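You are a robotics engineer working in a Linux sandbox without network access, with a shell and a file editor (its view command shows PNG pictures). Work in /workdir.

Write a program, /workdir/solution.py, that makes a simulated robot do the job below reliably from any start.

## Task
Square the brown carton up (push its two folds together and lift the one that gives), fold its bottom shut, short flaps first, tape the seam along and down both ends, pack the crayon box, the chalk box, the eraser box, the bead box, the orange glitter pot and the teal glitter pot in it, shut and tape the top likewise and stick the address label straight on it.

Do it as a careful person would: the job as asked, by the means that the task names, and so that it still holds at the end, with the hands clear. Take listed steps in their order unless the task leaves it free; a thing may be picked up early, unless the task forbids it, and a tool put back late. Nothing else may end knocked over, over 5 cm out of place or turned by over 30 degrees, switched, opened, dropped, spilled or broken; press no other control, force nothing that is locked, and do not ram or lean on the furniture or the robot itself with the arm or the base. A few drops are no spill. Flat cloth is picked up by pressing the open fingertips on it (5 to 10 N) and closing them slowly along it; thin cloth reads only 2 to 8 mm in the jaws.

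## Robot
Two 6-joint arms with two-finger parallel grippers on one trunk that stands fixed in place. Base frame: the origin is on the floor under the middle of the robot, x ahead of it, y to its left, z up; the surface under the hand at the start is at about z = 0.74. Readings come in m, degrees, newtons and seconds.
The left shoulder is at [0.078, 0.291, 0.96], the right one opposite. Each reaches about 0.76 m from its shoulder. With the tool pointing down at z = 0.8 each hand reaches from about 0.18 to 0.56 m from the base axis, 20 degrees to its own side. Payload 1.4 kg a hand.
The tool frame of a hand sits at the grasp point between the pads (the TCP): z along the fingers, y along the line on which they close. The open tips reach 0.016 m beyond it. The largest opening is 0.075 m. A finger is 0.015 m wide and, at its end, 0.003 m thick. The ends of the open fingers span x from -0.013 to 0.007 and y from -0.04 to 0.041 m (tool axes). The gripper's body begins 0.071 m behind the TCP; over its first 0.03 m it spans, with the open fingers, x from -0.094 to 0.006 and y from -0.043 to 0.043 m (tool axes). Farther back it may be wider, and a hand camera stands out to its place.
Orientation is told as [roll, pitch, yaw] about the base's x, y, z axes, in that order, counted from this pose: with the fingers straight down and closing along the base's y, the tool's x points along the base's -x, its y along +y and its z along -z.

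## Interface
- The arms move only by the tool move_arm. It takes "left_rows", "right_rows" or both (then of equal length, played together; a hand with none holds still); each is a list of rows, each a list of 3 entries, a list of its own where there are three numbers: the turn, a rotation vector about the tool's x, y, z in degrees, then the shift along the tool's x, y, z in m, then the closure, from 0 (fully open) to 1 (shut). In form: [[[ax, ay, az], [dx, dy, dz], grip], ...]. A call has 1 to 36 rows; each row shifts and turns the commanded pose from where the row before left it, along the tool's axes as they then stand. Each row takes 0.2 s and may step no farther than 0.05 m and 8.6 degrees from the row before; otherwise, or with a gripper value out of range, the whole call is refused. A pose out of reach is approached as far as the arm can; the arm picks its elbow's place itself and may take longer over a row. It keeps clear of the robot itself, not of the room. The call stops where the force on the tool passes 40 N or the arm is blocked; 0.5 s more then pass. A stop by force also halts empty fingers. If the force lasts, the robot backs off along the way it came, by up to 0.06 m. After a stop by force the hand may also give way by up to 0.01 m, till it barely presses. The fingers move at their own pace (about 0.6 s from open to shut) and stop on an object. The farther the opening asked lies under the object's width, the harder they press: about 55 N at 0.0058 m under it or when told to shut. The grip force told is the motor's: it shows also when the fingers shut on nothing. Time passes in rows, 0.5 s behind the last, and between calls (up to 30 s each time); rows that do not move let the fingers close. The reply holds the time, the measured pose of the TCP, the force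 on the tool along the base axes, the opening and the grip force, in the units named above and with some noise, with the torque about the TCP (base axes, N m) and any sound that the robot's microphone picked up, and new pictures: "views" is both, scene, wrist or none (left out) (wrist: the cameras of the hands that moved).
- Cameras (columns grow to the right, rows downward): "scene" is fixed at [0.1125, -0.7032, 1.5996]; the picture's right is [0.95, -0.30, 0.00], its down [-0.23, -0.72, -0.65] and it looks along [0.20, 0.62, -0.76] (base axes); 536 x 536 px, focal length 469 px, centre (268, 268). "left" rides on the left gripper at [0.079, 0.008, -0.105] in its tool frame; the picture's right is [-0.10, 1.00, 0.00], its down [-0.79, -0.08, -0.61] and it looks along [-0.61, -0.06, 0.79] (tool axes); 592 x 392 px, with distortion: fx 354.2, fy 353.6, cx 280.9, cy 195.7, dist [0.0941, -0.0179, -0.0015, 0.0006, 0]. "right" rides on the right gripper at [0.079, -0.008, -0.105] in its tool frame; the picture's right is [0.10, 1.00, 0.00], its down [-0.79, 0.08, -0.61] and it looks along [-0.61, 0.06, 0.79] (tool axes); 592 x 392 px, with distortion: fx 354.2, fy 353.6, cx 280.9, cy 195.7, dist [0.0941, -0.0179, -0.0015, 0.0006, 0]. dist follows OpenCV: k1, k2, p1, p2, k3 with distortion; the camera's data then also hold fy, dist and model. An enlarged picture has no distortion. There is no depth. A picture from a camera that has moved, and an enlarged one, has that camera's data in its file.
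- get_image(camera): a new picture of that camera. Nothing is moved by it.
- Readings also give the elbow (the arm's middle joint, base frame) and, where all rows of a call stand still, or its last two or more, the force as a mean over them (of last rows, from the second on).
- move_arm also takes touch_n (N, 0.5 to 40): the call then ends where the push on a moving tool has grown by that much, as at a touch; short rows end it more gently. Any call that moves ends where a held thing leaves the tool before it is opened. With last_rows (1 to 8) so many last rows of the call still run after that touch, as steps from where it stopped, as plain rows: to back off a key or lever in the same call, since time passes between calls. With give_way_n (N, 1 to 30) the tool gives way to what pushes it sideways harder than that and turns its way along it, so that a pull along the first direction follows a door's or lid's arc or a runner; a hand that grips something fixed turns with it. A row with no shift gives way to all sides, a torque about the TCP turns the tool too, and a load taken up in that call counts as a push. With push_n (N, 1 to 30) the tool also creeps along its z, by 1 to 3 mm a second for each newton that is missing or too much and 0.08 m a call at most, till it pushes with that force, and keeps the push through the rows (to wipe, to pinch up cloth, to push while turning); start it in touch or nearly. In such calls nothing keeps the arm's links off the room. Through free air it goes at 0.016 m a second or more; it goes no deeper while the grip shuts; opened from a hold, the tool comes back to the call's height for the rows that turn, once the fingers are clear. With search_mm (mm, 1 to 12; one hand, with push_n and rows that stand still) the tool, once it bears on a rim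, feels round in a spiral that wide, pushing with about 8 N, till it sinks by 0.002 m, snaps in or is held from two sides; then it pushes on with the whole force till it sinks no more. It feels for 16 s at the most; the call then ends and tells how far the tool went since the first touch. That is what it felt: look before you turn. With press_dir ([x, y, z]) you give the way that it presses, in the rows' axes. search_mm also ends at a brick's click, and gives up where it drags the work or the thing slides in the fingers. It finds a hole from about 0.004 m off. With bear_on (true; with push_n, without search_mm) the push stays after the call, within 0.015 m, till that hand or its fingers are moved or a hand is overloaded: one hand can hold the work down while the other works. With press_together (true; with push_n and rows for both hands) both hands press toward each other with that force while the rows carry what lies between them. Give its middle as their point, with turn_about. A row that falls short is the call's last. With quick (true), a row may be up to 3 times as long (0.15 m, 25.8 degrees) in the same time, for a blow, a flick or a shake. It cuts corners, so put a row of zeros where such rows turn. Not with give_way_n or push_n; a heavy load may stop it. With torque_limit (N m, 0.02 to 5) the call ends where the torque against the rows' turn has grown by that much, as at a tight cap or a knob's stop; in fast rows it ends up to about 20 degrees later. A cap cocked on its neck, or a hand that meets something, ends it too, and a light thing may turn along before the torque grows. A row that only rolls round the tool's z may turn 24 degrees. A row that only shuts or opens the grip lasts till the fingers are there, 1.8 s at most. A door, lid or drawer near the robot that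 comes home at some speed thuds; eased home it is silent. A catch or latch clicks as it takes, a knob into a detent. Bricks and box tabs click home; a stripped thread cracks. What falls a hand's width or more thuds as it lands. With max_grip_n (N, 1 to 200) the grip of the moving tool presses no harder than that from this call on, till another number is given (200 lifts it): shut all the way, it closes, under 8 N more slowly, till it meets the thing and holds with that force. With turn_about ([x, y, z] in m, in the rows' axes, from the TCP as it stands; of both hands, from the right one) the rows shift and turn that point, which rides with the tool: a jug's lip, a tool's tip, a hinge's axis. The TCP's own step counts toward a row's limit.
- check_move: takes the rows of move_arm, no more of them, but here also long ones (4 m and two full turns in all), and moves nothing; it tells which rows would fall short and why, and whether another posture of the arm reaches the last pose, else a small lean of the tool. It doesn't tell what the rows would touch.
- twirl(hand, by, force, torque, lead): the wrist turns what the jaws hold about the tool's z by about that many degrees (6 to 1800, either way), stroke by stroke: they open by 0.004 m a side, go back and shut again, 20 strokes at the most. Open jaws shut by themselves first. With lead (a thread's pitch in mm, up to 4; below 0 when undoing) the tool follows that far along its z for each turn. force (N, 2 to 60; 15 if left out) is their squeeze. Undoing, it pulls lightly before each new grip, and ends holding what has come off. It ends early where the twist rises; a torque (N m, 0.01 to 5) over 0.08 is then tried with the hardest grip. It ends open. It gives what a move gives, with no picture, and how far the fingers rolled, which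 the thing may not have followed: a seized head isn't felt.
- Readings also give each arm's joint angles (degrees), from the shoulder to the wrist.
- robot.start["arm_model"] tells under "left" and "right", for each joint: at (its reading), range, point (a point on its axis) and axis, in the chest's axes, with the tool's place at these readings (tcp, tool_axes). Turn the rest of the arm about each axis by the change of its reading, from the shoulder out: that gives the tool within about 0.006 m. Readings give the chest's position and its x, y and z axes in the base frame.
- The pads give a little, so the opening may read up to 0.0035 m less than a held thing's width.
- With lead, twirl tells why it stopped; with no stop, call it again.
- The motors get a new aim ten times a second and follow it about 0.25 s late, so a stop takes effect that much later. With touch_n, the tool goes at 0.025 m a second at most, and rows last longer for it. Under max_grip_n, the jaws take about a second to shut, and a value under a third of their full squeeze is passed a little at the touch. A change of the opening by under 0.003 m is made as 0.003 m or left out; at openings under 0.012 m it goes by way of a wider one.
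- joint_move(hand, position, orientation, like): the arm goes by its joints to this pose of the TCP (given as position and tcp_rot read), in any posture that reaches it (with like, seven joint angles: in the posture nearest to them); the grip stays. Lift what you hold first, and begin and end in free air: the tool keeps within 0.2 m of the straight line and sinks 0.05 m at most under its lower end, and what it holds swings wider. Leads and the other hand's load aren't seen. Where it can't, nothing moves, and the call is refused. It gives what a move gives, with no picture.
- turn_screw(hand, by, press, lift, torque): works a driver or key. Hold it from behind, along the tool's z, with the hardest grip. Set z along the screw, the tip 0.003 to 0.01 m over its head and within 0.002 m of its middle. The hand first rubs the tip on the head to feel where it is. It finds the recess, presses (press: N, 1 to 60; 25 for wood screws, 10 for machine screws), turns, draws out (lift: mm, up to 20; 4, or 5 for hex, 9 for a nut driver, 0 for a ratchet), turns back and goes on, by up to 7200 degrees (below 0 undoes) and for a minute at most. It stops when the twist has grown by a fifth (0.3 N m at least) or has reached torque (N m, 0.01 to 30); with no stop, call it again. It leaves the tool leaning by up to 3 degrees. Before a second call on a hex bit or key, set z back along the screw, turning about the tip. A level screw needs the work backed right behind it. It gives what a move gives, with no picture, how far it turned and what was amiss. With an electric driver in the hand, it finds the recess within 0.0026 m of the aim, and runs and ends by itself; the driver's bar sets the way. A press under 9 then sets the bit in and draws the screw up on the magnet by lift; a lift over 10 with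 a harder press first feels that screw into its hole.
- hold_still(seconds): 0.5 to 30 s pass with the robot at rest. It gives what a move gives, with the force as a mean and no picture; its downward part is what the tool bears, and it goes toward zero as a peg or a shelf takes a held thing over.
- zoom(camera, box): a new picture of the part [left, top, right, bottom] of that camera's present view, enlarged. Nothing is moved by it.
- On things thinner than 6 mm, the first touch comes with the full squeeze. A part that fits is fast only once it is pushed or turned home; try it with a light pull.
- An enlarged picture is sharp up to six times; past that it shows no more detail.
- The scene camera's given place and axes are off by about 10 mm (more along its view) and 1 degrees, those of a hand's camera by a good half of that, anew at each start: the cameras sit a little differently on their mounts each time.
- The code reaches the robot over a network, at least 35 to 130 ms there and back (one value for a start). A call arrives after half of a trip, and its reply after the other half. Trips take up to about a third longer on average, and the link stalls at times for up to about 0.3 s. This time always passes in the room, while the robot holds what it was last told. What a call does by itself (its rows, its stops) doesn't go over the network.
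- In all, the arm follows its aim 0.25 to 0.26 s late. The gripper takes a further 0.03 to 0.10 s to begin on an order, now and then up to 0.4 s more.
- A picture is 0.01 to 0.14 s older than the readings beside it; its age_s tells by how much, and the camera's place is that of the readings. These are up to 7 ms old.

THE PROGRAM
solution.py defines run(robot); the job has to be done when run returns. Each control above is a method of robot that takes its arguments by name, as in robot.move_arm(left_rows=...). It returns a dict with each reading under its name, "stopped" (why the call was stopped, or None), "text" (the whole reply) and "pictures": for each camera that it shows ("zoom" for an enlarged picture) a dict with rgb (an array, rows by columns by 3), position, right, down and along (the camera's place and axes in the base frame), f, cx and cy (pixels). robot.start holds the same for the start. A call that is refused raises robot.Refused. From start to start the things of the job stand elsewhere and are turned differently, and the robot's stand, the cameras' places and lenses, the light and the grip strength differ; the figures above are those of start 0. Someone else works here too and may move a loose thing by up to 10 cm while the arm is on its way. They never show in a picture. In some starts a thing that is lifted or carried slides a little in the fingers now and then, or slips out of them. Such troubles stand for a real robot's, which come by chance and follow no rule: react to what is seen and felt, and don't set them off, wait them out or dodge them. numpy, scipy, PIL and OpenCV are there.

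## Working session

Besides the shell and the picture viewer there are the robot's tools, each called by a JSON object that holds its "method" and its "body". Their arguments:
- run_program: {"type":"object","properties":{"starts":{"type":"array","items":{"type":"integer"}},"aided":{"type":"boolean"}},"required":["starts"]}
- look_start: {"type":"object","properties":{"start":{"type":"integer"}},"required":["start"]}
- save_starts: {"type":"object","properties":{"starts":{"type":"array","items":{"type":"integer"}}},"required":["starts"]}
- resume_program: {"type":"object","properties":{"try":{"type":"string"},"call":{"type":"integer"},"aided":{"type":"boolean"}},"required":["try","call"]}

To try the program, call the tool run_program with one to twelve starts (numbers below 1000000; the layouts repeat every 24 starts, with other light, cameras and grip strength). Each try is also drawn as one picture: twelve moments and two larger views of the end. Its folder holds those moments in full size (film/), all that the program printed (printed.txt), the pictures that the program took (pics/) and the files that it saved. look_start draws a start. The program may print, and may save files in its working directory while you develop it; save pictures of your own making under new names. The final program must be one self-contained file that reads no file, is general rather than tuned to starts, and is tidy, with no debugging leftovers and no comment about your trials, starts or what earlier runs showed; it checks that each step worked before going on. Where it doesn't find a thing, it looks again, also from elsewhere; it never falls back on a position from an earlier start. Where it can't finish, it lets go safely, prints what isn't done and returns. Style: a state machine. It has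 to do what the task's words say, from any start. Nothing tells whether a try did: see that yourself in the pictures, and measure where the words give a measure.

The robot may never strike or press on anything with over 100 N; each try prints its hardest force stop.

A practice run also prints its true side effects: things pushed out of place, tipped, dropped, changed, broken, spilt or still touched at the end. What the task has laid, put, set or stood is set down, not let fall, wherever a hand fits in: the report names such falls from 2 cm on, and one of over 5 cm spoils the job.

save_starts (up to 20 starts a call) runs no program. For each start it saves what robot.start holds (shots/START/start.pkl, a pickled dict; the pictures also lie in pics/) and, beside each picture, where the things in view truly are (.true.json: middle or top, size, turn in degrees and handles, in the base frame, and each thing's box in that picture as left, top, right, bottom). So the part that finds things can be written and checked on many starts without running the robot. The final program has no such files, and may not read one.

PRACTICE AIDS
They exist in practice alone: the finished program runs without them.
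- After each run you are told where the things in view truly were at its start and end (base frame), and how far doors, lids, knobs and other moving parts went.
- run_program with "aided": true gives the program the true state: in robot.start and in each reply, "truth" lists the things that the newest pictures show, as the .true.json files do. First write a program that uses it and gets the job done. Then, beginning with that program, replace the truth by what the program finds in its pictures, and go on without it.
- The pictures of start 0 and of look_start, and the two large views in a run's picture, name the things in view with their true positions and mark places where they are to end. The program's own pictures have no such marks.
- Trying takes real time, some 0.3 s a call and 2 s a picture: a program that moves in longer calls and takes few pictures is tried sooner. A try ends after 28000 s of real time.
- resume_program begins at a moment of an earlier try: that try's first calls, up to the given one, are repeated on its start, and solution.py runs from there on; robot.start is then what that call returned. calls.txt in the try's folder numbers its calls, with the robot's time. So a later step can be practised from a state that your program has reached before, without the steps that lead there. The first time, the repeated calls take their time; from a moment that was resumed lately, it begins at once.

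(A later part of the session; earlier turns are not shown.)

```bash
cd /workdir && sed -n 270,325p src/d_body.py; cat src/g7_see.py
```

```text
        lack = np.maximum(FREE_AIR - self.clearance(hand, ends, self.outlines, **more),
                          .01 * (least_room - room_in_joints(ends))).clip(0)
        cost = length[:, 0] + .1 * np.linalg.norm(turn, axis=1) + 20 * lack
        chosen, parts = np.argsort(cost)[:160], np.linspace(0, 1, 11)
        ways = angles(chosen, parts)
        gaps = self.clearance(hand, ways, self.solids, **more).reshape(len(chosen), -1)
        wanted = np.minimum(.015, gaps[:, :1] + .25 * length[chosen] * parts)
        lack = np.maximum(wanted - gaps, .01 * (least_room - room_in_joints(ways).reshape(gaps.shape))).max(1)
        best = np.argmin(cost[chosen] + 20 * lack)
        if lack[best] > .004 or cost[chosen[best]] > .25: log("way_out", hand, "lack %.3f cost %.2f start %.3f" % (lack[best], cost[chosen[best]], gaps[0, 0]))
        return ways.reshape(len(chosen), -1, 6)[best]

    def route(self, hand, start, goal, width=None):
        """Motor angles of a way through free air: straight, or by one or two stops."""
        more = dict(obstacles=self.outlines, partner=self.other(hand).q, width=width)
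        ends = np.array([start, goal])
        at_ends = self.clearance(hand, ends, **more) - .003
        room = min(3.0, *room_in_joints(ends))

        def shortfall(stops):
            q = np.vstack([np.linspace(a, b, int(np.abs(b - a).max() / 2.5) + 2) for a, b in zip(stops, stops[1:])])
            wanted = np.minimum(.03, (at_ends + .0007 * np.abs(q[:, None] - ends).max(-1)).min(1))
            return max((wanted - self.clearance(hand, q, **more)).max(), .01 * (room - room_in_joints(q).min()))

        ways = [[start, goal]]
        for k in range(400):
            spread = vec(20, 22, 22, 25, 18, 10) * (.2 + k / 200)
            parts = [self.random.uniform(.15, .85)] if k % 2 else [.15, .85]
            lifted = spread * (self.random.normal(size=6) - vec(0, .7, .2, .3, 0, 0))
            ways.append([start] + [start + part * (goal - start) + lifted
                                   + .4 * spread * self.random.normal(size=6) for part in parts] + [goal])
        ways.sort(key=lambda stops: sum(norm((b - a) * vec(2, 2, 2, 1, 1, .5)) for a, b in zip(stops, stops[1:])))
        best, least = None, np.inf
        for k in range(1200):
            stops = ways[k] if k < len(ways) else [start, *(
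                stop + 5 * self.random.normal(size=6) for stop in (best if len(best) > 2 else ways[1])[1:-1]), goal]
            lack = shortfall(stops)
            if lack < least:
                best, least = stops, lack
            if least <= .00001 * k:
                return best
        raise Trouble(f"no free way for the {hand} arm")

    def leave(self, hand):
        """Draw the hand out from among things."""
        self.follow(hand, [(self.way_out(hand, self.arms[hand].aim), .45, self.arms[hand].grip)])

    def regain(self, hand):
        """Rows are steps from the commanded pose, which is only roughly known after a stop. So name it outright."""
        arm = self.arms[hand]
        self.leave(hand)
        turn = Rotation.from_matrix(arm.sent.R @ DOWN).as_euler("xyz", degrees=True)
        with suppress(self.robot.Refused):
            reply = self.robot.joint_move(hand=hand, position=arm.sent.p.tolist(), orientation=turn.tolist(), like=arm.joints)
            arm.astray = bool(self.read(reply)["stopped"])



# ---------------------------------------------------------------- finding things
#
# A thing is found by painting its outline over a picture and moving it until it covers its own colours.

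def tint(own, otherwise=0.3, background=is_table):
    """Evidence for a thing in each pixel: 1 for its own colour, -1 for the background's."""
    return lambda rgb: np.where(own(rgb), 1, np.where(background(rgb), -1, otherwise)).astype(np.float32)


def hued(hues, saturations, values=(45, 999)):
    return lambda rgb: coloured(rgb, hues, saturations, values)


def is_bright_green(rgb):
    return coloured(rgb, (105, 160), (.28, 1)) & (rgb[..., 1] - (rgb[..., 0] + rgb[..., 2]) / 2 > 41)


def is_orange(rgb):
    return coloured(rgb, (14, 35), (.57, 1), (150, 999)) | coloured(rgb, (14, 27), (.46, 1), (170, 999))


def is_yellow(rgb):
    return coloured(rgb, (41, 70), (.38, 1), (45, 999)) | coloured(rgb, (45, 62), (.3, 1), (160, 999))


def is_white(rgb):
    return coloured(rgb, (0, 360), (0, .2), (135, 999)) & ~is_table(rgb)


def drum(x, y, radius, low, high):
    return np.array([vec(x + radius * cos(a), y + radius * sin(a), z) for a in range(0, 360, 20) for z in (low, high)])


def brick(low, high, frame=BASE):
    return corners_of(block(frame, low, high))


# A look has layers, each a tint and the convex parts that have it, and the ways that the thing may be turned.
Look = namedtuple("Look", "layers yaws")
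COLOURS = {"crayon box": is_yellow, "chalk box": is_bright_green,
           "eraser box": hued((250, 285), (.2, 1)), "bead box": hued((318, 352), (.14, .6)),
           "orange glitter pot": is_orange, "teal glitter pot": hued((174, 196), (.38, 1))}
CARD_FACE = Pose(np.zeros(3), rot(Y, 25))
LOOKS = {name: Look([(tint(COLOURS[name]), [drum(0, 0, good.size[0] / 2, 0, good.size[2]) if is_round(good) else rim(good)])],
                    [0] if is_round(good) else range(0, 180, 10)) for name, good in GOODS.items()}
LOOKS["gun"] = Look([(tint(hued((348, 372), (.42, 1)), -.6),
                      [drum(.032, .009, .034, .052, .056), brick((-.153, -.028, .013), (-.028, -.006, .045))])], range(0, 360, 8))
LOOKS["feeder"] = Look([(tint(hued((190, 260), (.08, .6), (10, 130)), 0), [brick((-.031, -.058, 0), (.083, .058, .072))]),
                        (tint(is_white, -.6), [brick((*-LABEL / 2, .075), (*LABEL / 2, .075))])], range(0, 360, 10))
LOOKS["card"] = Look([(tint(is_white, .5), [brick((0, -.21, 0), (.003, .21, .297), CARD_FACE)])], range(-40, 41, 10))
BOARD = tint(hued((14, 50), (.24, .9), (25, 999)), -.1, lambda rgb: is_table(rgb) | is_white(rgb))

Fit = namedtuple("Fit", "found own contrast seen")
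UNSEEN = Fit(None, 0.0, 0.0, 0.0)


class View:
    """A picture redrawn round a point, as evidence for the layers of a look."""

    SIZE = 200

    def __init__(self, camera, middle, radius, tints):
        away = middle - camera.pose.p
        self.pose = Pose(camera.pose.p, axes(away, x=camera.pose.R[:, 0]))
        self.f = self.SIZE / 2 * np.sqrt(max(dot(away, away) / radius ** 2 - 1, .7))
        across = (np.arange(self.SIZE) - (self.SIZE - 1) / 2) / self.f
        spots = self.pose @ np.stack(np.broadcast_arrays(across, across[:, None], 1.0), -1)
        self.rgb, self.seen = camera.colours(spots)
        self.evidence = [test(self.rgb) * self.seen for test in tints]

    def project(self, points):
        local = self.pose.local(points)
        return local[..., :2] * (self.f / np.maximum(local[..., 2:], .02)) + (self.SIZE - 1) / 2

    def masks(self, layers):
        picture = np.zeros((self.SIZE, self.SIZE), np.uint8)
        for number, parts in enumerate(layers, 1):
            for part in parts:
                cv2.fillConvexPoly(picture, cv2.convexHull((16 * self.project(part) + .5).astype(np.int32)), number, shift=4)
        return [(picture == number + 1).view(np.uint8) for number in range(len(layers))]

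    def score(self, layers):
        return sum(cv2.mean(evidence, mask)[0] * cv2.countNonZero(mask)
                   for evidence, mask in zip(self.evidence, self.masks(layers)))

    def evidence_round(self, layers):
        """For the last layer: the evidence within its outline and round it, and how much of it is seen."""
        mask = self.masks(layers)[-1]
        ring = cv2.dilate(mask, np.ones((17, 17), np.uint8)) > cv2.dilate(mask, np.ones((5, 5), np.uint8))
        within = self.evidence[-1][(mask > 0) & self.seen]
        return within, self.evidence[-1][ring & self.seen], len(within) / max(mask.sum(), 1)


def judged(views, found, layers):
    within, ring, seen = zip(*(view.evidence_round(layers) for view in views))
    within, ring = np.concatenate(within), np.concatenate(ring)
    if min(len(within), len(ring)) < 20:
        return UNSEEN
    return Fit(found, (within == 1).mean(), within.mean() - ring.mean(), sum(seen))


def search(score, spread, rounds=20):
    """The numbers with the highest score, sought at random in a cloud that narrows round the best ones."""
    random, size = np.random.default_rng(0), 12 + 4 * len(spread)
    weights = np.log(size // 4 + .5) - np.log(np.arange(1, size // 4 + 1))
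    weights /= weights.sum()
    best, cloud = np.zeros(len(spread)), np.diag(np.square(spread) + 1e-14)
    for _ in range(rounds):
        steps = random.normal(size=(size, len(spread))) @ np.linalg.cholesky(cloud).T
        good = steps[np.argsort([-score(best + step) for step in steps])[:len(weights)]]
        best, cloud = best + weights @ good, .5 * cloud + .5 * good.T @ (good * weights[:, None])
    return best


def layers_at(look, place):
    return [[place @ part for part in parts] for _, parts in look.layers]


def views_of(cameras, points, margin, tints):
    middle = (points.min(0) + points.max(0)) / 2
    return [View(camera, middle, np.linalg.norm(points - middle, axis=1).max() + margin, tints) for camera in cameras]


def locate(cameras, look, place, spread=.01, turns=(0,)):
    """Where a thing lies that is near a place, turned from it by about one of these angles."""
    anchor = place @ look.layers[0][1][0].mean(0)
    starts = [place.turned(rot(Z, turn), anchor) for turn in turns]
    points = np.vstack([part for start in starts for parts in layers_at(look, start) for part in parts])
    views = views_of(cameras, points, .01 + 2 * spread, [test for test, _ in look.layers])

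    def score(place):
        return sum(view.score(layers_at(look, place)) for view in views)

    def varied(x):
        return start.turned(rot(Z, x[2]), anchor).shifted(vec(x[0], x[1], 0))

    start = max(starts, key=score)
    found = varied(search(lambda x: score(varied(x)), (spread, spread, 8.0 * (len(look.yaws) > 1))))
    return judged(views, found, layers_at(look, found))


def spot(camera, look):
    """The likeliest place of a thing anywhere in a picture."""
    test, (part, *_) = look.layers[0]
    anchor, step = part.mean(0), .002
    size = np.sqrt(part[:, :2].var(0).mean())
    points = grid((.1, -.75), (1.05, .75), step, TABLE + (part[:, 2].max() + anchor[2]) / 2)
    colours, seen = camera.colours(points)
    own = cv2.resize(((test(colours) == 1) & seen).astype(np.float32), None, fx=.5, fy=.5, interpolation=cv2.INTER_AREA)
    points = points[:2 * own.shape[0]:2, :2 * own.shape[1]:2]
    density = cv2.GaussianBlur(own, (0, 0), .35 * size / step) - cv2.GaussianBlur(own, (0, 0), size / step)
    fits = []
    for _ in range(3):
        at = points[np.unravel_index(density.argmax(), density.shape)]
        density[np.linalg.norm(points - at, axis=-1) < 2 * size] = 0
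        fit = locate([camera], look, level(*(at - anchor)[:2], TABLE, 0), size / 3, look.yaws)
        fits.append(fit if fit is UNSEEN else locate([camera], look, fit.found, size / 6, (0, 90)[:1 + (len(look.yaws) == 18)]))
    return max(fits, key=lambda fit: fit.own * fit.contrast * min(fit.seen / .4, 1))


def table_top(camera):
    """The corners of what a picture shows of the table. Each edge is where most rows of its green end."""
    points = grid((.1, -.9), (1.3, .9), .005, TABLE)
    colours, seen = camera.colours(points)
    green = is_table(colours) & seen
    shade = np.log((colours + 5) / np.median(colours[green], 0))
    pieces, _ = ndimage.label(ndimage.binary_opening(green & (np.ptp(shade, axis=-1) < .16), iterations=3))
    sizes = np.bincount(pieces.ravel())
    green = (pieces > 0) & (sizes[pieces] > sizes[1:].max() / 5)
    x, y = (np.where(green, points[..., k], np.nan) for k in range(2))
    x, y = x[:, green.any(0)], y[green.any(1)]
    (near, far), (right, left) = ((np.percentile(np.nanmin(side, k), 25), np.percentile(np.nanmax(side, k), 75))
                                  for k, side in enumerate((x, y)))
    return vec((near, right), (far, right), (far, left), (near, left))


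def grounded(carton):
    return carton._replace(pose=carton.pose.shifted((TABLE - panel_corners(carton)[..., 2].min()) * Z))


def panel_corners(carton):
    return np.array([corners_of(panel) for panel in carton.panels])


def open_edges(carton, eye):
    """Points on the edges of the upper flaps and on the corners of the walls, their directions,
    which of them lie on a cut edge that shows the board's flutes, and which are in sight."""
    panels = carton.panels
    frames, halves = stack([panel.pose for panel in panels]), np.array([panel.half for panel in panels])
    along = np.linspace(-.85, .85, 6)
    spots = vec(*[(0, t, 1) for t in np.linspace(-.9, .9, 20)], *[(0, s, t) for s in (1, -1) for t in along])
    points = frames.p[:8, None] + np.einsum("nij,nkj->nki", frames.R[:8], spots * halves[:8, None])
    directions = np.where(spots[:, 2:] == 1, frames.R[:8, None, :, 1], frames.R[:8, None, :, 2])
    points, directions = points.reshape(-1, 3), directions.reshape(-1, 3)
    start, end = (np.einsum("nji,nkj->nki", frames.R, p - frames.p[:, None]) for p in (points, eye[None]))
    part = start[..., :1] / (start[..., :1] - end[..., :1] + 1e-9)
    crossed = (np.abs(start + part * (end - start))[..., 1:] < halves[:, None, 1:]).all(-1)
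    cut = np.outer(np.arange(8) > 3, spots[:, 2] == 1).ravel()
    return points, directions, cut, ~(crossed & (np.abs(start[..., 0]) > .005) & (part[..., 0] > 0)).any(0)


def locate_carton(cameras, carton, spread=.012, turn=6.0, shear=0.0, bend=(6.0,) * 4):
    """The carton as it stands or lies, from a guess and how far its place, corner and upper flaps may be off."""
    views = views_of(cameras, panel_corners(carton).reshape(-1, 3), .015 + 2 * spread, [BOARD])
    slopes = [np.dstack(np.gradient(cv2.GaussianBlur(np.log(view.rgb.sum(-1) + 30), (0, 0), .9))[::-1]) * view.seen[..., None]
              for view in views]
    spreads = vec(spread, spread, turn, shear, *bend)

    def varied(x):
        pose = carton.pose.turned(rot(Z, x[2]), carton.pose.p).shifted(vec(x[0], x[1], 0))
        corner = np.clip(carton.corner + np.clip(x[3], -55, 55), 2, 178)
        return grounded(Carton(pose, corner, tuple(np.clip(carton.upper + x[4:], -40, 100)), carton.lower))

    def score(x, sharp=0.0):
        guess = varied(x)
        total = sum(view.score([panel_corners(guess)]) for view in views) - 12 * np.sum(np.log1p((x / (spreads + 1e-6)) ** 2 / 2))
        for view, slope in zip(views, slopes) if sharp else ():
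            points, directions, cut, shown = open_edges(guess, view.pose.p)
            pixels = view.project(points)
            along = unit(view.project(points + .01 * directions) - pixels)
            there = cv2.remap(slope, pixels[None].astype(np.float32), None, cv2.INTER_LINEAR)[0]
            step, flutes = np.abs(dot(there, along[:, ::-1] * vec(-1, 1))), np.abs(dot(there, along)) * cut
            total += sharp * (np.minimum(step / .06, 1) + 1.5 * np.minimum(flutes / .04, 1)) @ shown
        return total

    x = search(score, spreads, 16)
    for _ in range(3):
        before = x
        for side in np.argsort(bend)[::-1][:np.count_nonzero(bend)]:
            changes = [change for change in np.arange(-25, 101, 2.5) - carton.upper[side] if abs(change) <= 4 * bend[side]]
            x = max((x + (change - x[4 + side]) * np.eye(8)[4 + side] for change in changes), key=lambda x: score(x, 6))
        settled = np.abs(x - before).max() < 12
        fine = np.minimum(spreads, vec(.002, .002, 1, 1.5, 3, 3, 3, 3) * (1 if settled else 4))
        x = x + search(lambda step: score(x + step, 6), fine, 12)
        if settled:
            break
    return judged(views, varied(x), [panel_corners(varied(x))])


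def tape_on(camera, points, across):
    """The part of these points on a face of the carton that show tape, which is less blue than the board beside it."""
    colours, seen = camera.colours(points + vec(-.052, 0, .052)[:, None, None] * across)
    blue = colours[..., 2] / (colours[..., 0] + 1)
    beside = np.where(seen, blue, 9)[::2].min(0)
    seen = seen[1] & (beside < 9)
    return (blue[1] < beside - .09)[seen].mean() if seen.mean() > .3 else np.nan


def tape_on_lid(camera, carton):
    points = vec(*[(x, y, HINGE_HEIGHT[LEFT] + SKIN) for x in np.linspace(-.095, .095, 20) for y in (-.006, .006)])
    return tape_on(camera, carton.pose @ points, carton.pose.R[:, 1])


def tape_on_end(camera, carton, end):
    points = vec(*[(end * END, y, HINGE_HEIGHT[LEFT] - z) for y in np.linspace(-.012, .012, 5) for z in (.012, .017, .022)])
    return tape_on(camera, carton.pose @ points, carton.pose.R[:, 1])


def is_sure(fit, seen=.5):
    return fit.own > .15 and fit.contrast > .8 and fit.seen > seen


def outline_of(name, place):
    """The block that the arms keep away from."""
    if name in GOODS:
        return solid(GOODS[name], place)
    return {"gun": block(place, (-.155, -.065, 0), (.155, .065, .06)), "feeder": feeder_under(place.shifted(.075 * Z)),
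            "card": block(place @ CARD_FACE, (0, -.21, 0), (.15, .21, .3))}[name]


class Eyes:
    """Knows where the things lie, and looks for them again when asked."""

    LOOKOUTS = (("left", .45, .35), ("right", .45, -.35), ("left", .6, .15), ("right", .6, -.1), ("left", .35, .1))

    def __init__(self, body):
        self.body, self.places, self.table = body, {}, None

    def on_table(self, points):
        """How far points lie within the table's edges."""
        return inside(self.table, points)

    def note(self, name, place):
        self.places[name], self.body.things[name] = place, outline_of(name, place)
        return place

    def beside_carton(self, name, camera):
        """The picture, with what the carton may hide of one of the goods marked as unseen."""
        carton = self.body.things.get("carton")
        if name in GOODS and isinstance(carton, Carton):
            camera = camera.placed(camera.pose)
            camera.clear = camera.clear.copy()
            points = panel_corners(carton).reshape(-1, 3)
            if camera.pose.local(points)[:, 2].min() > .03:
                cv2.fillConvexPoly(camera.clear, cv2.convexHull(camera.project(points).astype(np.int32)), 0)
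        return camera

    def overviews(self):
        """Pictures of the table: from the scene camera, and then from hands that are free to look round."""
        body = self.body
        body.park(*body.idle)
        camera = body.overview()
        if self.table is None:
            self.table = table_top(camera)
        yield camera.confine(self.table)
        for hand, x, y in self.LOOKOUTS:
            if hand in body.idle:
                camera = body.view(hand, vec(x, y, TABLE), .4)
                body.park(hand)
                yield camera.confine(self.table)

    def seek(self, *names):
        """Look for things all over the table; give the names of those that were not found."""
        missing = list(names)
        for camera in self.overviews():
            for name in list(missing):
                fit = spot(self.beside_carton(name, camera), LOOKS[name]); seen(name, fit, [camera])
                if is_sure(fit, .4):
                    self.note(name, fit.found)
                    missing.remove(name)
            if not missing:
                break
        return missing

    def find(self, name):
        if self.seek(name):
            raise Trouble(f"the {name} is not to be seen")
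        return self.places[name]

    def confirm(self, name, hand):
        """Whether a hand's camera, or else the scene camera, shows the thing about where it was; notes just where."""
        was, cameras = self.places[name], [self.body.picture(hand)]
        if name in GOODS:
            cameras.append(self.beside_carton(name, self.body.look(was.p, .12)))
        fit = locate(cameras, LOOKS[name], was, .006); seen(name, fit, cameras)
        if is_sure(fit, .2):
            return near(self.note(name, fit.found), was, .012, 8)
        self.find(name)
        return False

    def flat(self, guess=None):
        """The frame of the flat carton: near a guess, or anywhere on the table."""
        body = self.body
        flat = guess and flat_from_edges([body.look(guess.p, .28)], guess)
        for camera in () if flat else self.overviews():
            flat = spot_flat(camera)
            close = flat and (body.look(flat.p, .28) if near(camera.pose, body.scene.pose, .1, 10) else camera)
            flat = flat and facing_of_flat(close, flat)
            flat = flat and (flat_from_edges([close], flat) or flat)
            if flat:
                break
        if not flat:
            raise Trouble("the flat carton is not to be seen")
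        body.things["carton"] = moved(FLAT, flat); seen("flat", flat, [])
        return flat

    def glance(self, guess, hand, **doubt):
        """The carton as the scene camera and a hand's camera show it just now; the guess if they do not."""
        cameras = [self.body.picture(hand), self.body.look(guess.pose.p + .03 * Z, .26)]
        fit = locate_carton(cameras, guess, spread=.011, turn=4, **doubt); seen("carton", fit, cameras, guess, doubt)
        self.body.things["carton"] = fit.found if fit.own > .7 and fit.contrast > 1.3 else guess
        return self.body.things["carton"]

    def carton(self, guesses, views=1, **doubt):
        """The carton as it is now, from the best of these guesses and at least so many views; None if it is like none."""
        body, guess = self.body, guesses[0]
        points = panel_corners(guess).reshape(-1, 3)
        body.things["carton"] = guess
        body.unblock(points)
        cameras = [body.look(points.mean(0), .26)]
        for hand in [None] + body.idle[::-1]:
            if hand:
                cameras.append(body.view(hand, guess.pose.p, .38, guess.pose.R @ vec(-SIDE[hand], 0, 1)))
                body.park(hand)
            if len(cameras) < min(views, 1 + len(body.idle)):
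                continue
            fit = max((locate_carton(cameras, other, **doubt) for other in guesses), key=lambda fit: fit.own * fit.contrast); seen("carton", fit, cameras, guess, doubt)
            if fit.own > .75 and fit.contrast > 1.35 and fit.seen > .55:
                body.things["carton"] = fit.found
                return fit.found
        return None

    def tape_missing(self, carton):
        """Whether the seam or an end wall is seen to lack tape."""
        body = self.body
        parts = [tape_on_lid(body.look(carton.pose.p + .04 * Z, .15), carton)]
        for hand, end in zip(HANDS, (-1, 1)):
            camera = body.view(hand, carton.pose @ vec(end * END, 0, .025), .24, carton.pose.R @ vec(end, 0, .5)); keep(camera, "tape_" + hand); dump(camera, "tape_" + hand, carton=carton)
            parts.append(tape_on_end(camera, carton, end))
            body.park(hand)
        log("  tape seen", np.round(parts, 2))
        return (np.array(parts) < (.92, .4, .4)).any()

    def in_carton(self, name, carton):
        """Whether the left hand's camera, from over the carton, shows one of the goods in it."""
        good, camera = GOODS[name], self.body.picture("left"); keep(camera, "in_" + name)
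        colours, seen = camera.colours(carton.pose @ grid((-.1, -.07), (.1, .07), .003, FLOOR + good.goes_to[2] + good.size[2])); log("   in carton", (COLOURS[name](colours) & seen).sum(), seen.mean().round(2))
        return (COLOURS[name](colours) & seen).sum() > 8

    def label(self, place, slope=0.0):
        """The label near its place on the lid, sloping down to it by this much; None if it is not there."""
        sheet = brick((-LABEL[0], -LABEL[1] / 2, 0), (0, LABEL[1] / 2, 0), Pose(LABEL[0] / 2 * X, rot(Y, slope)))
        cameras = [self.body.look(place.p, .15)]
        fit = locate(cameras, Look([(tint(is_white, -.6), [sheet])], (0, 180)), place, .012); seen("label", fit, cameras, place)
        return fit.found if fit.own > .5 and fit.seen > .3 else None

    def posture(self, guess):
        """The carton as it stands while it is being turned over. Its outline is the same either way up."""
        body = self.body
        body.park(*HANDS)
        cameras = [body.look(guess.pose.p, .32)]
        for hand in HANDS:
            cameras.append(body.view(hand, guess.pose.p, .42, vec(-.5, SIDE[hand], .8)))
            body.park(hand)
        for spread, turn in ((.02, 8), (.06, 25)):
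            fits = [locate_carton(cameras, carton, spread, turn, bend=(0,) * 4) for carton in postures(guess)[:2]]; [seen("carton", fit, cameras, guess, {}) for fit in fits]
            fit = max(fits, key=lambda fit: fit.own * fit.contrast)
            if fit.own > .88 and fit.contrast > 1.55:
                upright = fit is fits[0] and not tape_on_lid(cameras[0], fit.found) > .5; log("  tape on lid", tape_on_lid(cameras[0], fit.found))
                body.things["carton"] = postures(fit.found)[2] if upright else fit.found
                return body.things["carton"]
        raise Trouble("the carton is not as expected")
```

```bash
cd /workdir && cat src/g3_tape.py src/g4_turn.py src/g1_square.py
```

```text
# ---------------------------------------------------------------- the tape gun
#
# The gun's frame: x toward its nose, z up from the plate that it lies on. To tape, the hand must hold the
# handle with its camera toward the nose, which the wrist only manages once the gun has been laid askew.

ROLLER, ROLLER_RADIUS = vec(.143, -.05, .029), .012
GUN_BALLS = vec((.137, -.051, .014, .014), (.137, -.051, .042, .014), (.105, -.035, .028, .028), (.032, .009, .028, .056),
                (-.06, -.017, .029, .016), (-.1, -.017, .029, .016), (-.142, -.017, .029, .016))
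END, LEG = LONG / 2 + SKIN, .042


def gun_grip(tilt, turn=0):
    return tip_at(vec(-.055, -.017, .005), rot(Y, -tilt) @ rot(Z, turn) @ DOWN)


REVERSED = gun_grip(10, 180)


def gun_room(gun, obstacles):
    return min((distance_to(box, gun @ GUN_BALLS[:, :3]) - GUN_BALLS[:, 3]).min() for box in obstacles)


def grip_rooms(body, places, grips, obstacles=()):
    """For each place of the gun, the least room that the hand has for taking it in these grips."""
    return body.easiest("right", [[(place @ grip).shifted(up * Z) for grip in grips for up in (0, .07)] for place in places],
                        obstacles, width=.05)


def plain_grip(body, gun):
    """The most upright grip that reaches the gun where it lies."""
    grips = [gun_grip(tilt) for tilt in (10, 16, 22, 28)]
    return max(grips, key=lambda grip: min(grip_rooms(body, [gun], [grip])[0], 8))


def gun_rest(body, grip, obstacles, on_table):
    """A free place where the gun can be laid down in this grip and taken up in the reversed one."""
    places = [level(x, y, TABLE, yaw) for x in np.arange(.21, .6, .015) for y in np.arange(-.63, -.1, .015)
              for yaw in (*range(-100, -20, 5), *range(20, 111, 5))]
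    places = [place for place in places if on_table(place @ vec((-.03, -.02, 0), (.05, .03, 0), (.06, -.04, 0))).min() > .005]
    places = [place for place, room in zip(places, grip_rooms(body, places, [grip, REVERSED])) if room > 6]
    balls = np.array([place @ GUN_BALLS[:, :3] for place in places])
    gaps = np.min([(distance_to(box, balls) - GUN_BALLS[:, 3]).min(1) for box in obstacles], 0)
    rooms = grip_rooms(body, places, [grip, REVERSED], obstacles)
    best = np.argmax(np.minimum(1000 * gaps, 30) + np.minimum(rooms, 20) - 30 * ((gaps < .008) | (rooms < 6)))
    log("  gun rest", places[best].p, round(places[best].yaw), round(1000 * gaps[best]), round(rooms[best]))
    return places[best]


def over_gun(body, gun, grip):
    body.approach("right", (gun @ grip).shifted(.07 * Z), closure(.05), 0)


def holds_gun(body):
    return .014 < body.right.width < .028


def take_gun(body, gun, grip):
    """From above the gun, take it up; tell whether the jaws hold its handle."""
    pose, arm = gun @ grip, body.right
    body.move(right=pose.shifted(.025 * Z))
    body.settle("right")
    body.move(right=pose, speed=.05)
    body.settle("right", tries=1)
    body.move(right=[1, 1, 1, 1], max_grip_n=200); arms("gun", ["right"])
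    if not holds_gun(body):
        body.move(right=[closure(.05)] * 3 + [pose.shifted(.07 * Z)])
        return False
    del body.things["gun"]
    arm.carry(arm.pose.inverse() @ gun, GUN_BALLS, 4.3, vec(.02, 0, .028))
    body.move(right=pose.shifted(.07 * Z), speed=.08)
    return holds_gun(body)


def lay_gun(body, gun):
    arm = body.right
    pose = gun @ arm.held.inverse()
    body.travel("right", pose.shifted(.07 * Z))
    body.move(right=pose.shifted(.015 * Z), speed=.1)
    body.settle("right")
    body.move(right=pose, speed=.04)
    arm.carry()
    body.move(right=[pose] + [closure(.05)] * 3 + [pose.shifted(.07 * Z)], speed=.1)


class Taping:
    """The gun's way over a shut carton. In the seam's frame x runs from the far end to the near end and z is
    the height over the lid; the gun leans into the way that it goes."""

    def __init__(self, body, carton):
        self.body, self.arm = body, body.right
        self.seam = carton.pose @ level(0, 0, HINGE_HEIGHT[LEFT] + SKIN, 180)
        self.trim = np.zeros(3)
        self.arm.presses_at = self.arm.held @ ROLLER

    def pose(self, x, z, lean):
        R = np.column_stack([-sin(lean) * X - cos(lean) * Z, sin(lean) * Z - cos(lean) * X, Y])
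        return self.seam @ Pose(vec(x, 0, z) + self.trim - R @ ROLLER, R) @ self.arm.held.inverse()

    @property
    def roller(self):
        return self.seam.local(self.arm.pose @ self.arm.presses_at)

    def roll(self, x, z, lean, push_x=0.0, push_z=0.0):
        """Go to a place, pressing. What the soft arm falls short of it across the push is added next time."""
        push = vec(push_x, 0, push_z)
        self.body.move(right=(self.pose(x, z, lean), self.seam.R @ push), speed=.05)
        short = vec(x, 0, z) - self.roller
        self.trim = np.clip(self.trim + .6 * (short - dot(short, unit(push)) * unit(push)), -.025, .025)
        log("  #%d" % self.body.robot.calls, ints(vec(1000 * x, 1000 * z, lean, push_x, push_z)), ints(1000 * self.roller), "trim", ints(1000 * self.trim))
        if abs(self.roller[0]) < END - .005 and self.roller[2] < -.005:
            raise Trouble("the carton has given way to the gun")

    def begin(self):
        """Up the far wall, over its edge and on until the roller holds both flaps.

        The soft arm springs ahead from the edge. So the push turns downward as soon as the roller is up on it."""
        wall = -END - ROLLER_RADIUS
        self.body.approach("right", self.pose(wall - .03, -LEG, -15), None, 0)
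        self.body.move(right=self.pose(wall - .014, -LEG, -15), speed=.05)
        self.body.settle("right")
        self.trim[2], self.body.heard = .008, ""
        self.roll(wall, -LEG, -15, 3)
        wall = self.roller[0]
        for z in (-LEG, -.031, -.022, -.015):
            self.roll(wall, z, -15, 5)
        if "rip" not in self.body.heard:
            raise Trouble("the tape does not unwind")
        for step in range(20):
            x, _, z = self.roller
            wall = x if z < -.004 else wall
            if x > wall + .02:
                break
            if x < wall + .003:
                self.roll(wall, .003 * step - .011, -15, 3.5)
            else:
                self.trim[::2] = 0
                self.roll(x, z + .0005 * step, -15 + 300 * (x - wall), 3.5, np.interp(x - wall, (.008, .016), (-.7, -2)))
        self.trim[::2] = 0
        for x in np.linspace(self.roller[0] + .004, -.02, 4):
            self.roll(x, ROLLER_RADIUS, 25 + 250 * x, 0, -6)
            if self.roller[2] < -.005:
                raise Trouble("the roller has not got over the edge")

    def finish(self):
        """Along the seam, over the near edge and down the wall; then tip the blade into the tape."""
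        for x in (.01, .045, .075, END - .01):
            self.roll(x, ROLLER_RADIUS, 25 + 250 * x, 0, -6)
        top = self.roller[2]
        for _ in range(12):
            x, _, z = self.roller
            if z < top - ROLLER_RADIUS - .005:
                break
            round_edge = np.degrees(np.arccos(np.clip(1 - (top - z - .002) / ROLLER_RADIUS, 0, 1)))
            ahead = min(round_edge + 20, 90)
            self.roll(x + .007 * cos(ahead), z - .007 * sin(ahead), 52, -3 * sin(round_edge), -3 * cos(round_edge))
        wall, self.trim[0] = self.roller[0], 0
        for z in (-.015, -.03, -LEG):
            self.roll(wall, min(z, self.roller[2]), 52, -9)
        for lean in (38, 25):
            self.roll(wall, -LEG, lean, -7)
        self.body.move(right=[(self.pose(wall + .035, -.04, 25), FREE), self.pose(wall + .04, .05, 25)], speed=.08)

    def hold_down(self, carton):
        """Move the left hand from the seam to the left flap, to hold the carton against the gun."""
        ways = stack([self.pose(*key) for key in ((-.02, .012, 20), (.04, .012, 35), (.09, .012, 48), (.12, .01, 52), (.12, -LEG, 52))])
        put_finger(self.body, "left", [self.seam @ vec(0, -.06, .002)], carton, 18, self.arm.angles(ways))


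# ---------------------------------------------------------------- tipping the carton over

AXLE = vec(-.06, 0, -.008)


def postures(carton):
    """The carton with its bottom taped: on its open flaps, on its end and on its bottom."""
    x, y, yaw = *carton.pose.p[:2], heading(carton.pose.R[:, 1]) - 90
    on_end = level(x, y, TABLE + LONG / 2 + SKIN, yaw) @ Pose(np.zeros(3), rot(Y, -90))
    return standing(x, y, yaw, upper=SHUT), Carton(on_end, 90.0, OPEN, SHUT), standing(x, y, yaw, lower=SHUT)


def tip_over(body, carton):
    """Two fingertips on the long walls make an axle. Lifted by it the carton swings onto its end."""
    ground = level(*carton.pose.p[:2], TABLE, carton.pose.yaw)
    inward, start = ground.R[:, 1], ground.local(carton.pose @ AXLE)
    top = vec(-.015, 0, np.linalg.norm(carton.pose.local(corners_of(carton.hull))[:, ::2] - AXLE[::2], axis=1).max() + .035)
    end = vec(0, 0, LONG / 2 - AXLE[0] + .002)
    axles = ground @ np.vstack([np.linspace(start, top, 9), np.linspace(top, end, 6)])
    sweep = block(ground, (-.3, -SHORT / 2 - SKIN, 0), (.2, SHORT / 2 + SKIN, .3))
    ways, keys = {}, [0, 8, 9, 14]
    for hand in HANDS:
        points = axles + SIDE[hand] * (SHORT / 2 + SKIN + .001) * inward
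        rooms = body.rooms(hand, points[keys], [TABLE_TOP] + body.surroundings, [[sweep]] * len(keys))
        turning = Slerp(keys, Rotation.from_matrix(smoothest(rooms - 6)))
        ways[hand] = [tip_at(point, turning(k).as_matrix()) for k, point in enumerate(points)]
        body.approach(hand, ways[hand][0].shifted(.022 * SIDE[hand] * inward), 1, 0)
    body.move(ways["left"][0], ways["right"][0], speed=.04)
    body.clamp(ways["left"], ways["right"], 12)
    body.move(*([FREE, body.arms[hand].aimed.shifted(.025 * SIDE[hand] * inward)] for hand in HANDS), speed=.06)


# ---------------------------------------------------------------- sliding, squaring and standing up

FLAT = block(BASE, (-.18, -.1215, 0), (.18, .1215, .013))
FLAT_PRESSES = [(vec(*a, .012), vec(*b, .012)) for a, b in (
    ((-.15, 0), (.15, 0)), ((-.08, 0), (.15, 0)), ((-.15, .09), (.15, -.09)), ((-.15, -.09), (.15, .09)), ((-.15, .09), (.15, .09)),
    ((-.15, -.09), (.15, -.09)), ((-.08, .09), (.08, -.09)), ((-.08, -.09), (.08, .09)), ((.07, -.09), (.07, .09)))]
CARTON_CLAMPS = [(vec(-LONG / 2 - .003, 0, -.015), vec(LONG / 2 + .003, 0, -.015))] + [
    (vec(x, SHORT / 2 + .003, -.015), vec(x, -SHORT / 2 - .003, -.015)) for x in (-.05, -.02, 0, .02, .05)]


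def sliding_way(start, goal, shape, card):
    """Frames from one place to another, bent away from the card. `shape` is the thing's block in its frame."""
    way = [start]
    steps = int(max(norm(goal.p - start.p) / .02, abs(wrap(goal.yaw - start.yaw)) / 8)) + 1
    for step in range(steps):
        way.append(start.toward(goal, (step + 1) / steps))
        while gap(moved(shape, way[-1]), [card]) < .012:
            way[-1] = way[-1].shifted(-.003 * X)
    return way


def slide(body, way, shape, pairs):
    """Slide a thing through frames with a fingertip of each hand, at the best of these pairs of points, as far as the
    arms allow. The flat carton is pressed from above. The opened one is pressed from two sides, and best behind its
    middle, or else its front edge digs in. Returns the frame that it has come to."""
    touched = [[TABLE_TOP, moved(shape, frame)] for frame in way]
    plans = []
    for pair in pairs + [pair[::-1] for pair in pairs]:
        spots = np.array([frame @ np.array(pair) for frame in way])
        apart = (spots[:, 0] - spots[:, 1])[:, 1] > -.03
        ahead = 0 if shape is FLAT else dot(spots[0].mean(0) - way[0].p, unit(way[-1].p - way[0].p))
        if apart[:2].all():
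            rooms = [body.rooms(hand, spots[:, k], body.surroundings, touched) for k, hand in enumerate(HANDS)]
            least = np.minimum.accumulate(np.where(apart, np.min([room.max(1) for room in rooms], 0), -9))
            count = int((least > 6).sum())
            liking = .01 * least[count - 1] + .3 * min(spots[:max(count, 1), :, 0].min(), .34) - 5 * max(ahead, -.02)
            plans.append((count + liking, count, spots, rooms))
    for _, count, spots, rooms in sorted(plans, key=lambda plan: -plan[0]):
        if count < 2:
            break
        pushes = np.tile(-Z, (count, 2, 1)) if shape is FLAT else unit(spots[:count, ::-1] - spots[:count])
        poses = [[tip_at(*both) for both in zip(spots[:, k], smoothest(rooms[k][:count], -25 * pushes[:, k] @ ATTITUDES[:, :, 2].T))]
                 for k in range(2)]
        gaps = [body.clearance("left", body.left.angles(left)[None], [], body.right.angles(right), 0)[0]
                for left, right in zip(*poses)]
        count = int((np.minimum.accumulate(gaps) > .003).sum())
        if count < 2:
            continue
        log("  slide", count, "of", len(way), ints(1000 * way[0].local(spots[0]).ravel()), ints(1000 * np.array(gaps)))
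        first, last = ([poses[k][n].shifted(-.018 * pushes[n, k]) for k in range(2)] for n in (0, count - 1))
        for hand, pose in zip(HANDS, first):
            body.approach(hand, pose.shifted(.015 * Z), 1, 0)
        body.move(*([first[k], poses[k][0]] for k in range(2)), speed=.04)
        if shape is FLAT:
            body.drag(poses[0][:count], poses[1][:count], 4)
        else:
            body.clamp(poses[0][:count], poses[1][:count], 9)
        body.move(*([(pose, FREE), pose.shifted(.02 * Z)] for pose in last), speed=.06)
        return way[count - 1]
    raise Trouble("the carton cannot be slid")


class Squaring:
    """The left fingertip backs the fold that stays; the right one pushes the other fold, lifts it and leads
    it over the top, well beyond square, because the board springs back.

    The layers part only if both folds are pushed just between them. So each hand slides in on the table,
    leaning so far, and with its jaws so wide, that the leading edge of a fingertip is at that height."""

    OPENING = ((28, 7), (36, 6), (46, 5), (60, 4), (75, 3), (90, 3), (105, 3), (115, 3), (126, 3))
    PITCHES = (-20, -10, 0, 10, 20, 30)

    def __init__(self, body, flat):
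        self.body, self.flat, self.pitch, self.room = body, flat, {}, 99.0
        for hand, keys in (("left", lambda: [self.above("left"), *map(self.backing, (15, 75, 105, 126)), *self.retreat("left")]),
                           ("right", lambda: [self.above("right"), self.finger("right", .2, .003, 30),
                                              *map(self.leading, (25, 60, 90, 126)), *self.retreat("right")])):
            ways = []
            for self.pitch[hand] in self.PITCHES:
                ways.append(keys())
            rooms = body.easiest(hand, ways, [body.things["card"], body.things["feeder"]], width=0)
            best = np.argmin(crowding(rooms[:, None], 14) + np.abs(self.PITCHES))
            self.pitch[hand], self.room = self.PITCHES[best], min(self.room, rooms[best])

    def finger(self, hand, x, z, lean):
        R, pitch = rot(Z, 90) @ rot(X, lean) @ DOWN, self.pitch[hand]
        return self.flat @ tip_at(vec(x, 0, z) - .007 * abs(sin(pitch)) * R[:, 2], R @ rot(Y, pitch))

    def above(self, hand, height=.05):
        return self.finger(hand, -.197, height, -35) if hand == "left" else self.finger(hand, .203, height, 30)

    @staticmethod
    def fold(corner):
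        """Where the fold that stays is: once its wall is steep it is pushed along, to keep the other in reach."""
        return np.interp(corner, (70, 115), (-.18, -.125))

    def backing(self, corner):
        """The left hand leans so far that the wall has room to hang over it."""
        x, z, lean = (np.interp(corner, (15, 60, 90, 105, 126), column) for column in (
            (.004, .004, .004, .007, .011), (.003, .003, .012, .012, .01), (35, 40, 44, 49, 60)))
        return self.finger("left", self.fold(corner) - x, z, -lean)

    def leading(self, corner):
        return self.finger("right", self.fold(corner) + LONG + SHORT * cos(corner) + .002 * sin(corner),
                           .002 + SHORT * sin(corner), np.interp(corner, (30, 60, 90, 135), (18, 25, 40, 35)))

    def retreat(self, hand):
        if hand == "left":
            return [self.finger("left", self.fold(126) - x, z, lean) for x, z, lean in ((.03, .03, -52), (.06, .08, -38))]
        return [self.leading(126).shifted(self.flat.R @ vec(x, 0, z)) for x, z in ((.01, .03), (.06, .075), (.16, .09))]

    def lying(self, corner, fold=-.125):
        middle = vec(fold + LONG / 2 + SHORT / 2 * cos(corner), 0, SKIN + SHORT / 2 * sin(corner))
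        return Carton(self.flat @ Pose(middle, rot(X, 90)), corner, OPEN, OPEN)

    def reach(self, width):
        self.body.travel("left", self.above("left"), 1)
        self.body.travel("right", self.above("right"), closure(width))

    def pop(self, force):
        """Push the folds together and lift one; tell whether it gave, and else lay it down again."""
        body, along = self.body, self.flat.R[:, 0]
        left, right = (lambda *key, hand=hand: self.finger(hand, *key) for hand in HANDS)
        body.move(self.above("left", .015), self.above("right", .017))
        body.settle("left", "right")
        body.move([(self.above("left", .001), -2 * Z), left(-.184, .001, -35), *[force * along - Z] * 2],
                  [(self.above("right", .003), -2.5 * Z), right(.188, .003, 30), *[-force * along - 1.5 * Z] * 2], speed=.04)
        flat_span = norm(body.left.tip - body.right.tip); arms("pressed %.1f" % (1000 * flat_span))
        for x, z, lean in ((.186, .03, 20), (.184, .041, 18), (.181, .052, 18), (.178, .063, 18)):
            body.move(right=(right(x, z, lean), -force * along), speed=.035); arms("lifted %.1f" % (1000 * norm(body.left.tip - body.right.tip)))
            if norm(body.left.tip - body.right.tip) < flat_span - .003:
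                return True
        body.move([3 * along, (self.above("left", .015), FREE)],
                  [(right(.188, .008, 30), -3 * along), (self.above("right", .017), FREE)], speed=.05)
        return False

    def open(self):
        body, along = self.body, self.flat.R[:, 0]
        body.move([(self.backing(corner), force * along) for corner, force in self.OPENING],
                  [(self.leading(corner), 1, -force * along - 3 * Z * (corner > 70)) for corner, force in self.OPENING],
                  speed=.07); dbg("at 126")
        body.move(FREE, [(pose, FREE) for pose in self.retreat("right")], speed=.1)
        body.move(left=self.retreat("left"), speed=.1)


def toppled(tube):
    """The open tube when it has fallen on one of its long walls."""
    half = SHORT / 2 * sin(tube.corner) + SKIN
    height = tube.pose.p[2] - TABLE
    return [Carton(tube.pose @ Pose(vec(0, side * (half + height), half - height), rot(X, 90)), corner, OPEN, OPEN)
            for side, corner in ((1, 180 - tube.corner), (-1, tube.corner))]


class StandingUp:
    """A hand pinches the open flap that lies on top, lifts the carton by it and stands it on its other end.

    The hand has to come from above. So its lower finger first tips the carton up until the flap is in line with
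    the jaws (parts -1 to 0 of the way); only then do they shut."""

    DEPTH = .048
    PARTS = (.1, .2, .3, .4, .5, .6, .7, .8, .9, 1)

    def __init__(self, body, hand, side, lying, upright):
        self.body, self.hand, self.arm = body, hand, body.arms[hand]
        self.start, self.end = lying.hinge(side), upright.hinge(side)
        self.turn = wrap(heading(self.end.R[:, 1]) - heading(self.start.R[:, 1]))
        self.corners = self.start.local(corners_of(lying.hull))
        self.pivot = vec(self.corners[:, 0].max(), 0, self.corners[:, 2].min())
        options = [(slope, lean, flip, skew, along) for slope in (15, 25, 35, 45) for lean in (-10, 0, 8, 15) for flip in (1, -1)
                   for skew in range(-60, 61, 15) for along in self.start.local(lying.pose.p)[1] + vec(-.02, .02)]
        rooms = np.minimum(
            body.easiest(hand, [[self.before(option), self.pose(-1, option)] for option in options], lying.flaps_up(side), width=WIDEST),
            body.easiest(hand, [[*(self.pose(part, option) for part in (0, .35, .6, .9, 1)), self.after(option)] for option in options],
                         body.surroundings, width=.02))
        best = np.argmin(crowding(rooms[:, None], 12) + [1.5 * slope + .1 * (lean - 3) ** 2 + .3 * abs(skew) for slope, lean, _, skew, _ in options])
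        self.option, self.room = options[best], rooms[best]

    def opening(self, part, option):
        return 0 if part > 0 else min(self.DEPTH * np.tan(np.radians(8 - part * (option[0] - 8))) + .02 - .015 * part, WIDEST)

    def pose(self, part, option):
        slope, lean, flip, skew, along = option
        tipped = slope - 8
        pitch = np.interp(part, [-1, 0, .7, 1], [0, tipped, 85, 90])
        R = rot(Z, self.turn * np.interp(part, [.25, .9], [0, 1])) @ self.start.R @ rot(Y, -pitch)
        p = self.start @ (self.pivot - rot(Y, -min(pitch, tipped)) @ self.pivot)
        p += np.interp(part, [.1, .9], [0, 1]) * (self.end.p - p)
        p[2] = TABLE - (self.corners @ R[2]).min() + np.interp(part, [0, .1, .7, .9, 1], [0, .025, .033, .017, 0])
        bend = np.interp(part, [0, .1, 1], [0, 8, lean])
        edge = Pose(p, R @ rot(Y, -bend)) @ Pose(FLAP * Z, rot(Y, -np.interp(part, [-1, 0, .1], [slope, 8, 0])))
        above = max(self.opening(part, option) / 2 - SKIN, 0)
        return edge @ tip_at(vec(-above, along, -self.DEPTH), axes(sin(skew) * Y - cos(skew) * Z, y=flip * X))

    def before(self, option):
        return self.pose(-1, option).shifted(.055 * self.start.R[:, 2] + (.0005 * option[0] - .02) * Z)

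    def after(self, option):
        return self.pose(1, option).shifted(.055 * Z)

    def move(self, way, **more):
        self.body.move(**{self.hand: way}, **more)

    def stand(self):
        log("  stand", self.option, round(self.room))
        way = [(self.pose(part, self.option), closure(self.opening(part, self.option))) for part in (-1, -.75, -.5, -.25, 0)]
        self.body.approach(self.hand, self.before(self.option), way[0][1], 0)
        self.move([way[0][0].shifted(-.003 * Z), *way, 1, 1, 1], speed=.06); dbg("pinched")
        if not .001 < self.arm.width < .008:
            raise Trouble("the flap is not between the jaws")
        self.move([self.pose(part, self.option) for part in self.PARTS], speed=.1, spin=30); dbg("stood")
        self.body.settle(self.hand, tries=1)
        self.move([closure(.04)] * 3)
        self.move(self.after(self.option), speed=.08)
```

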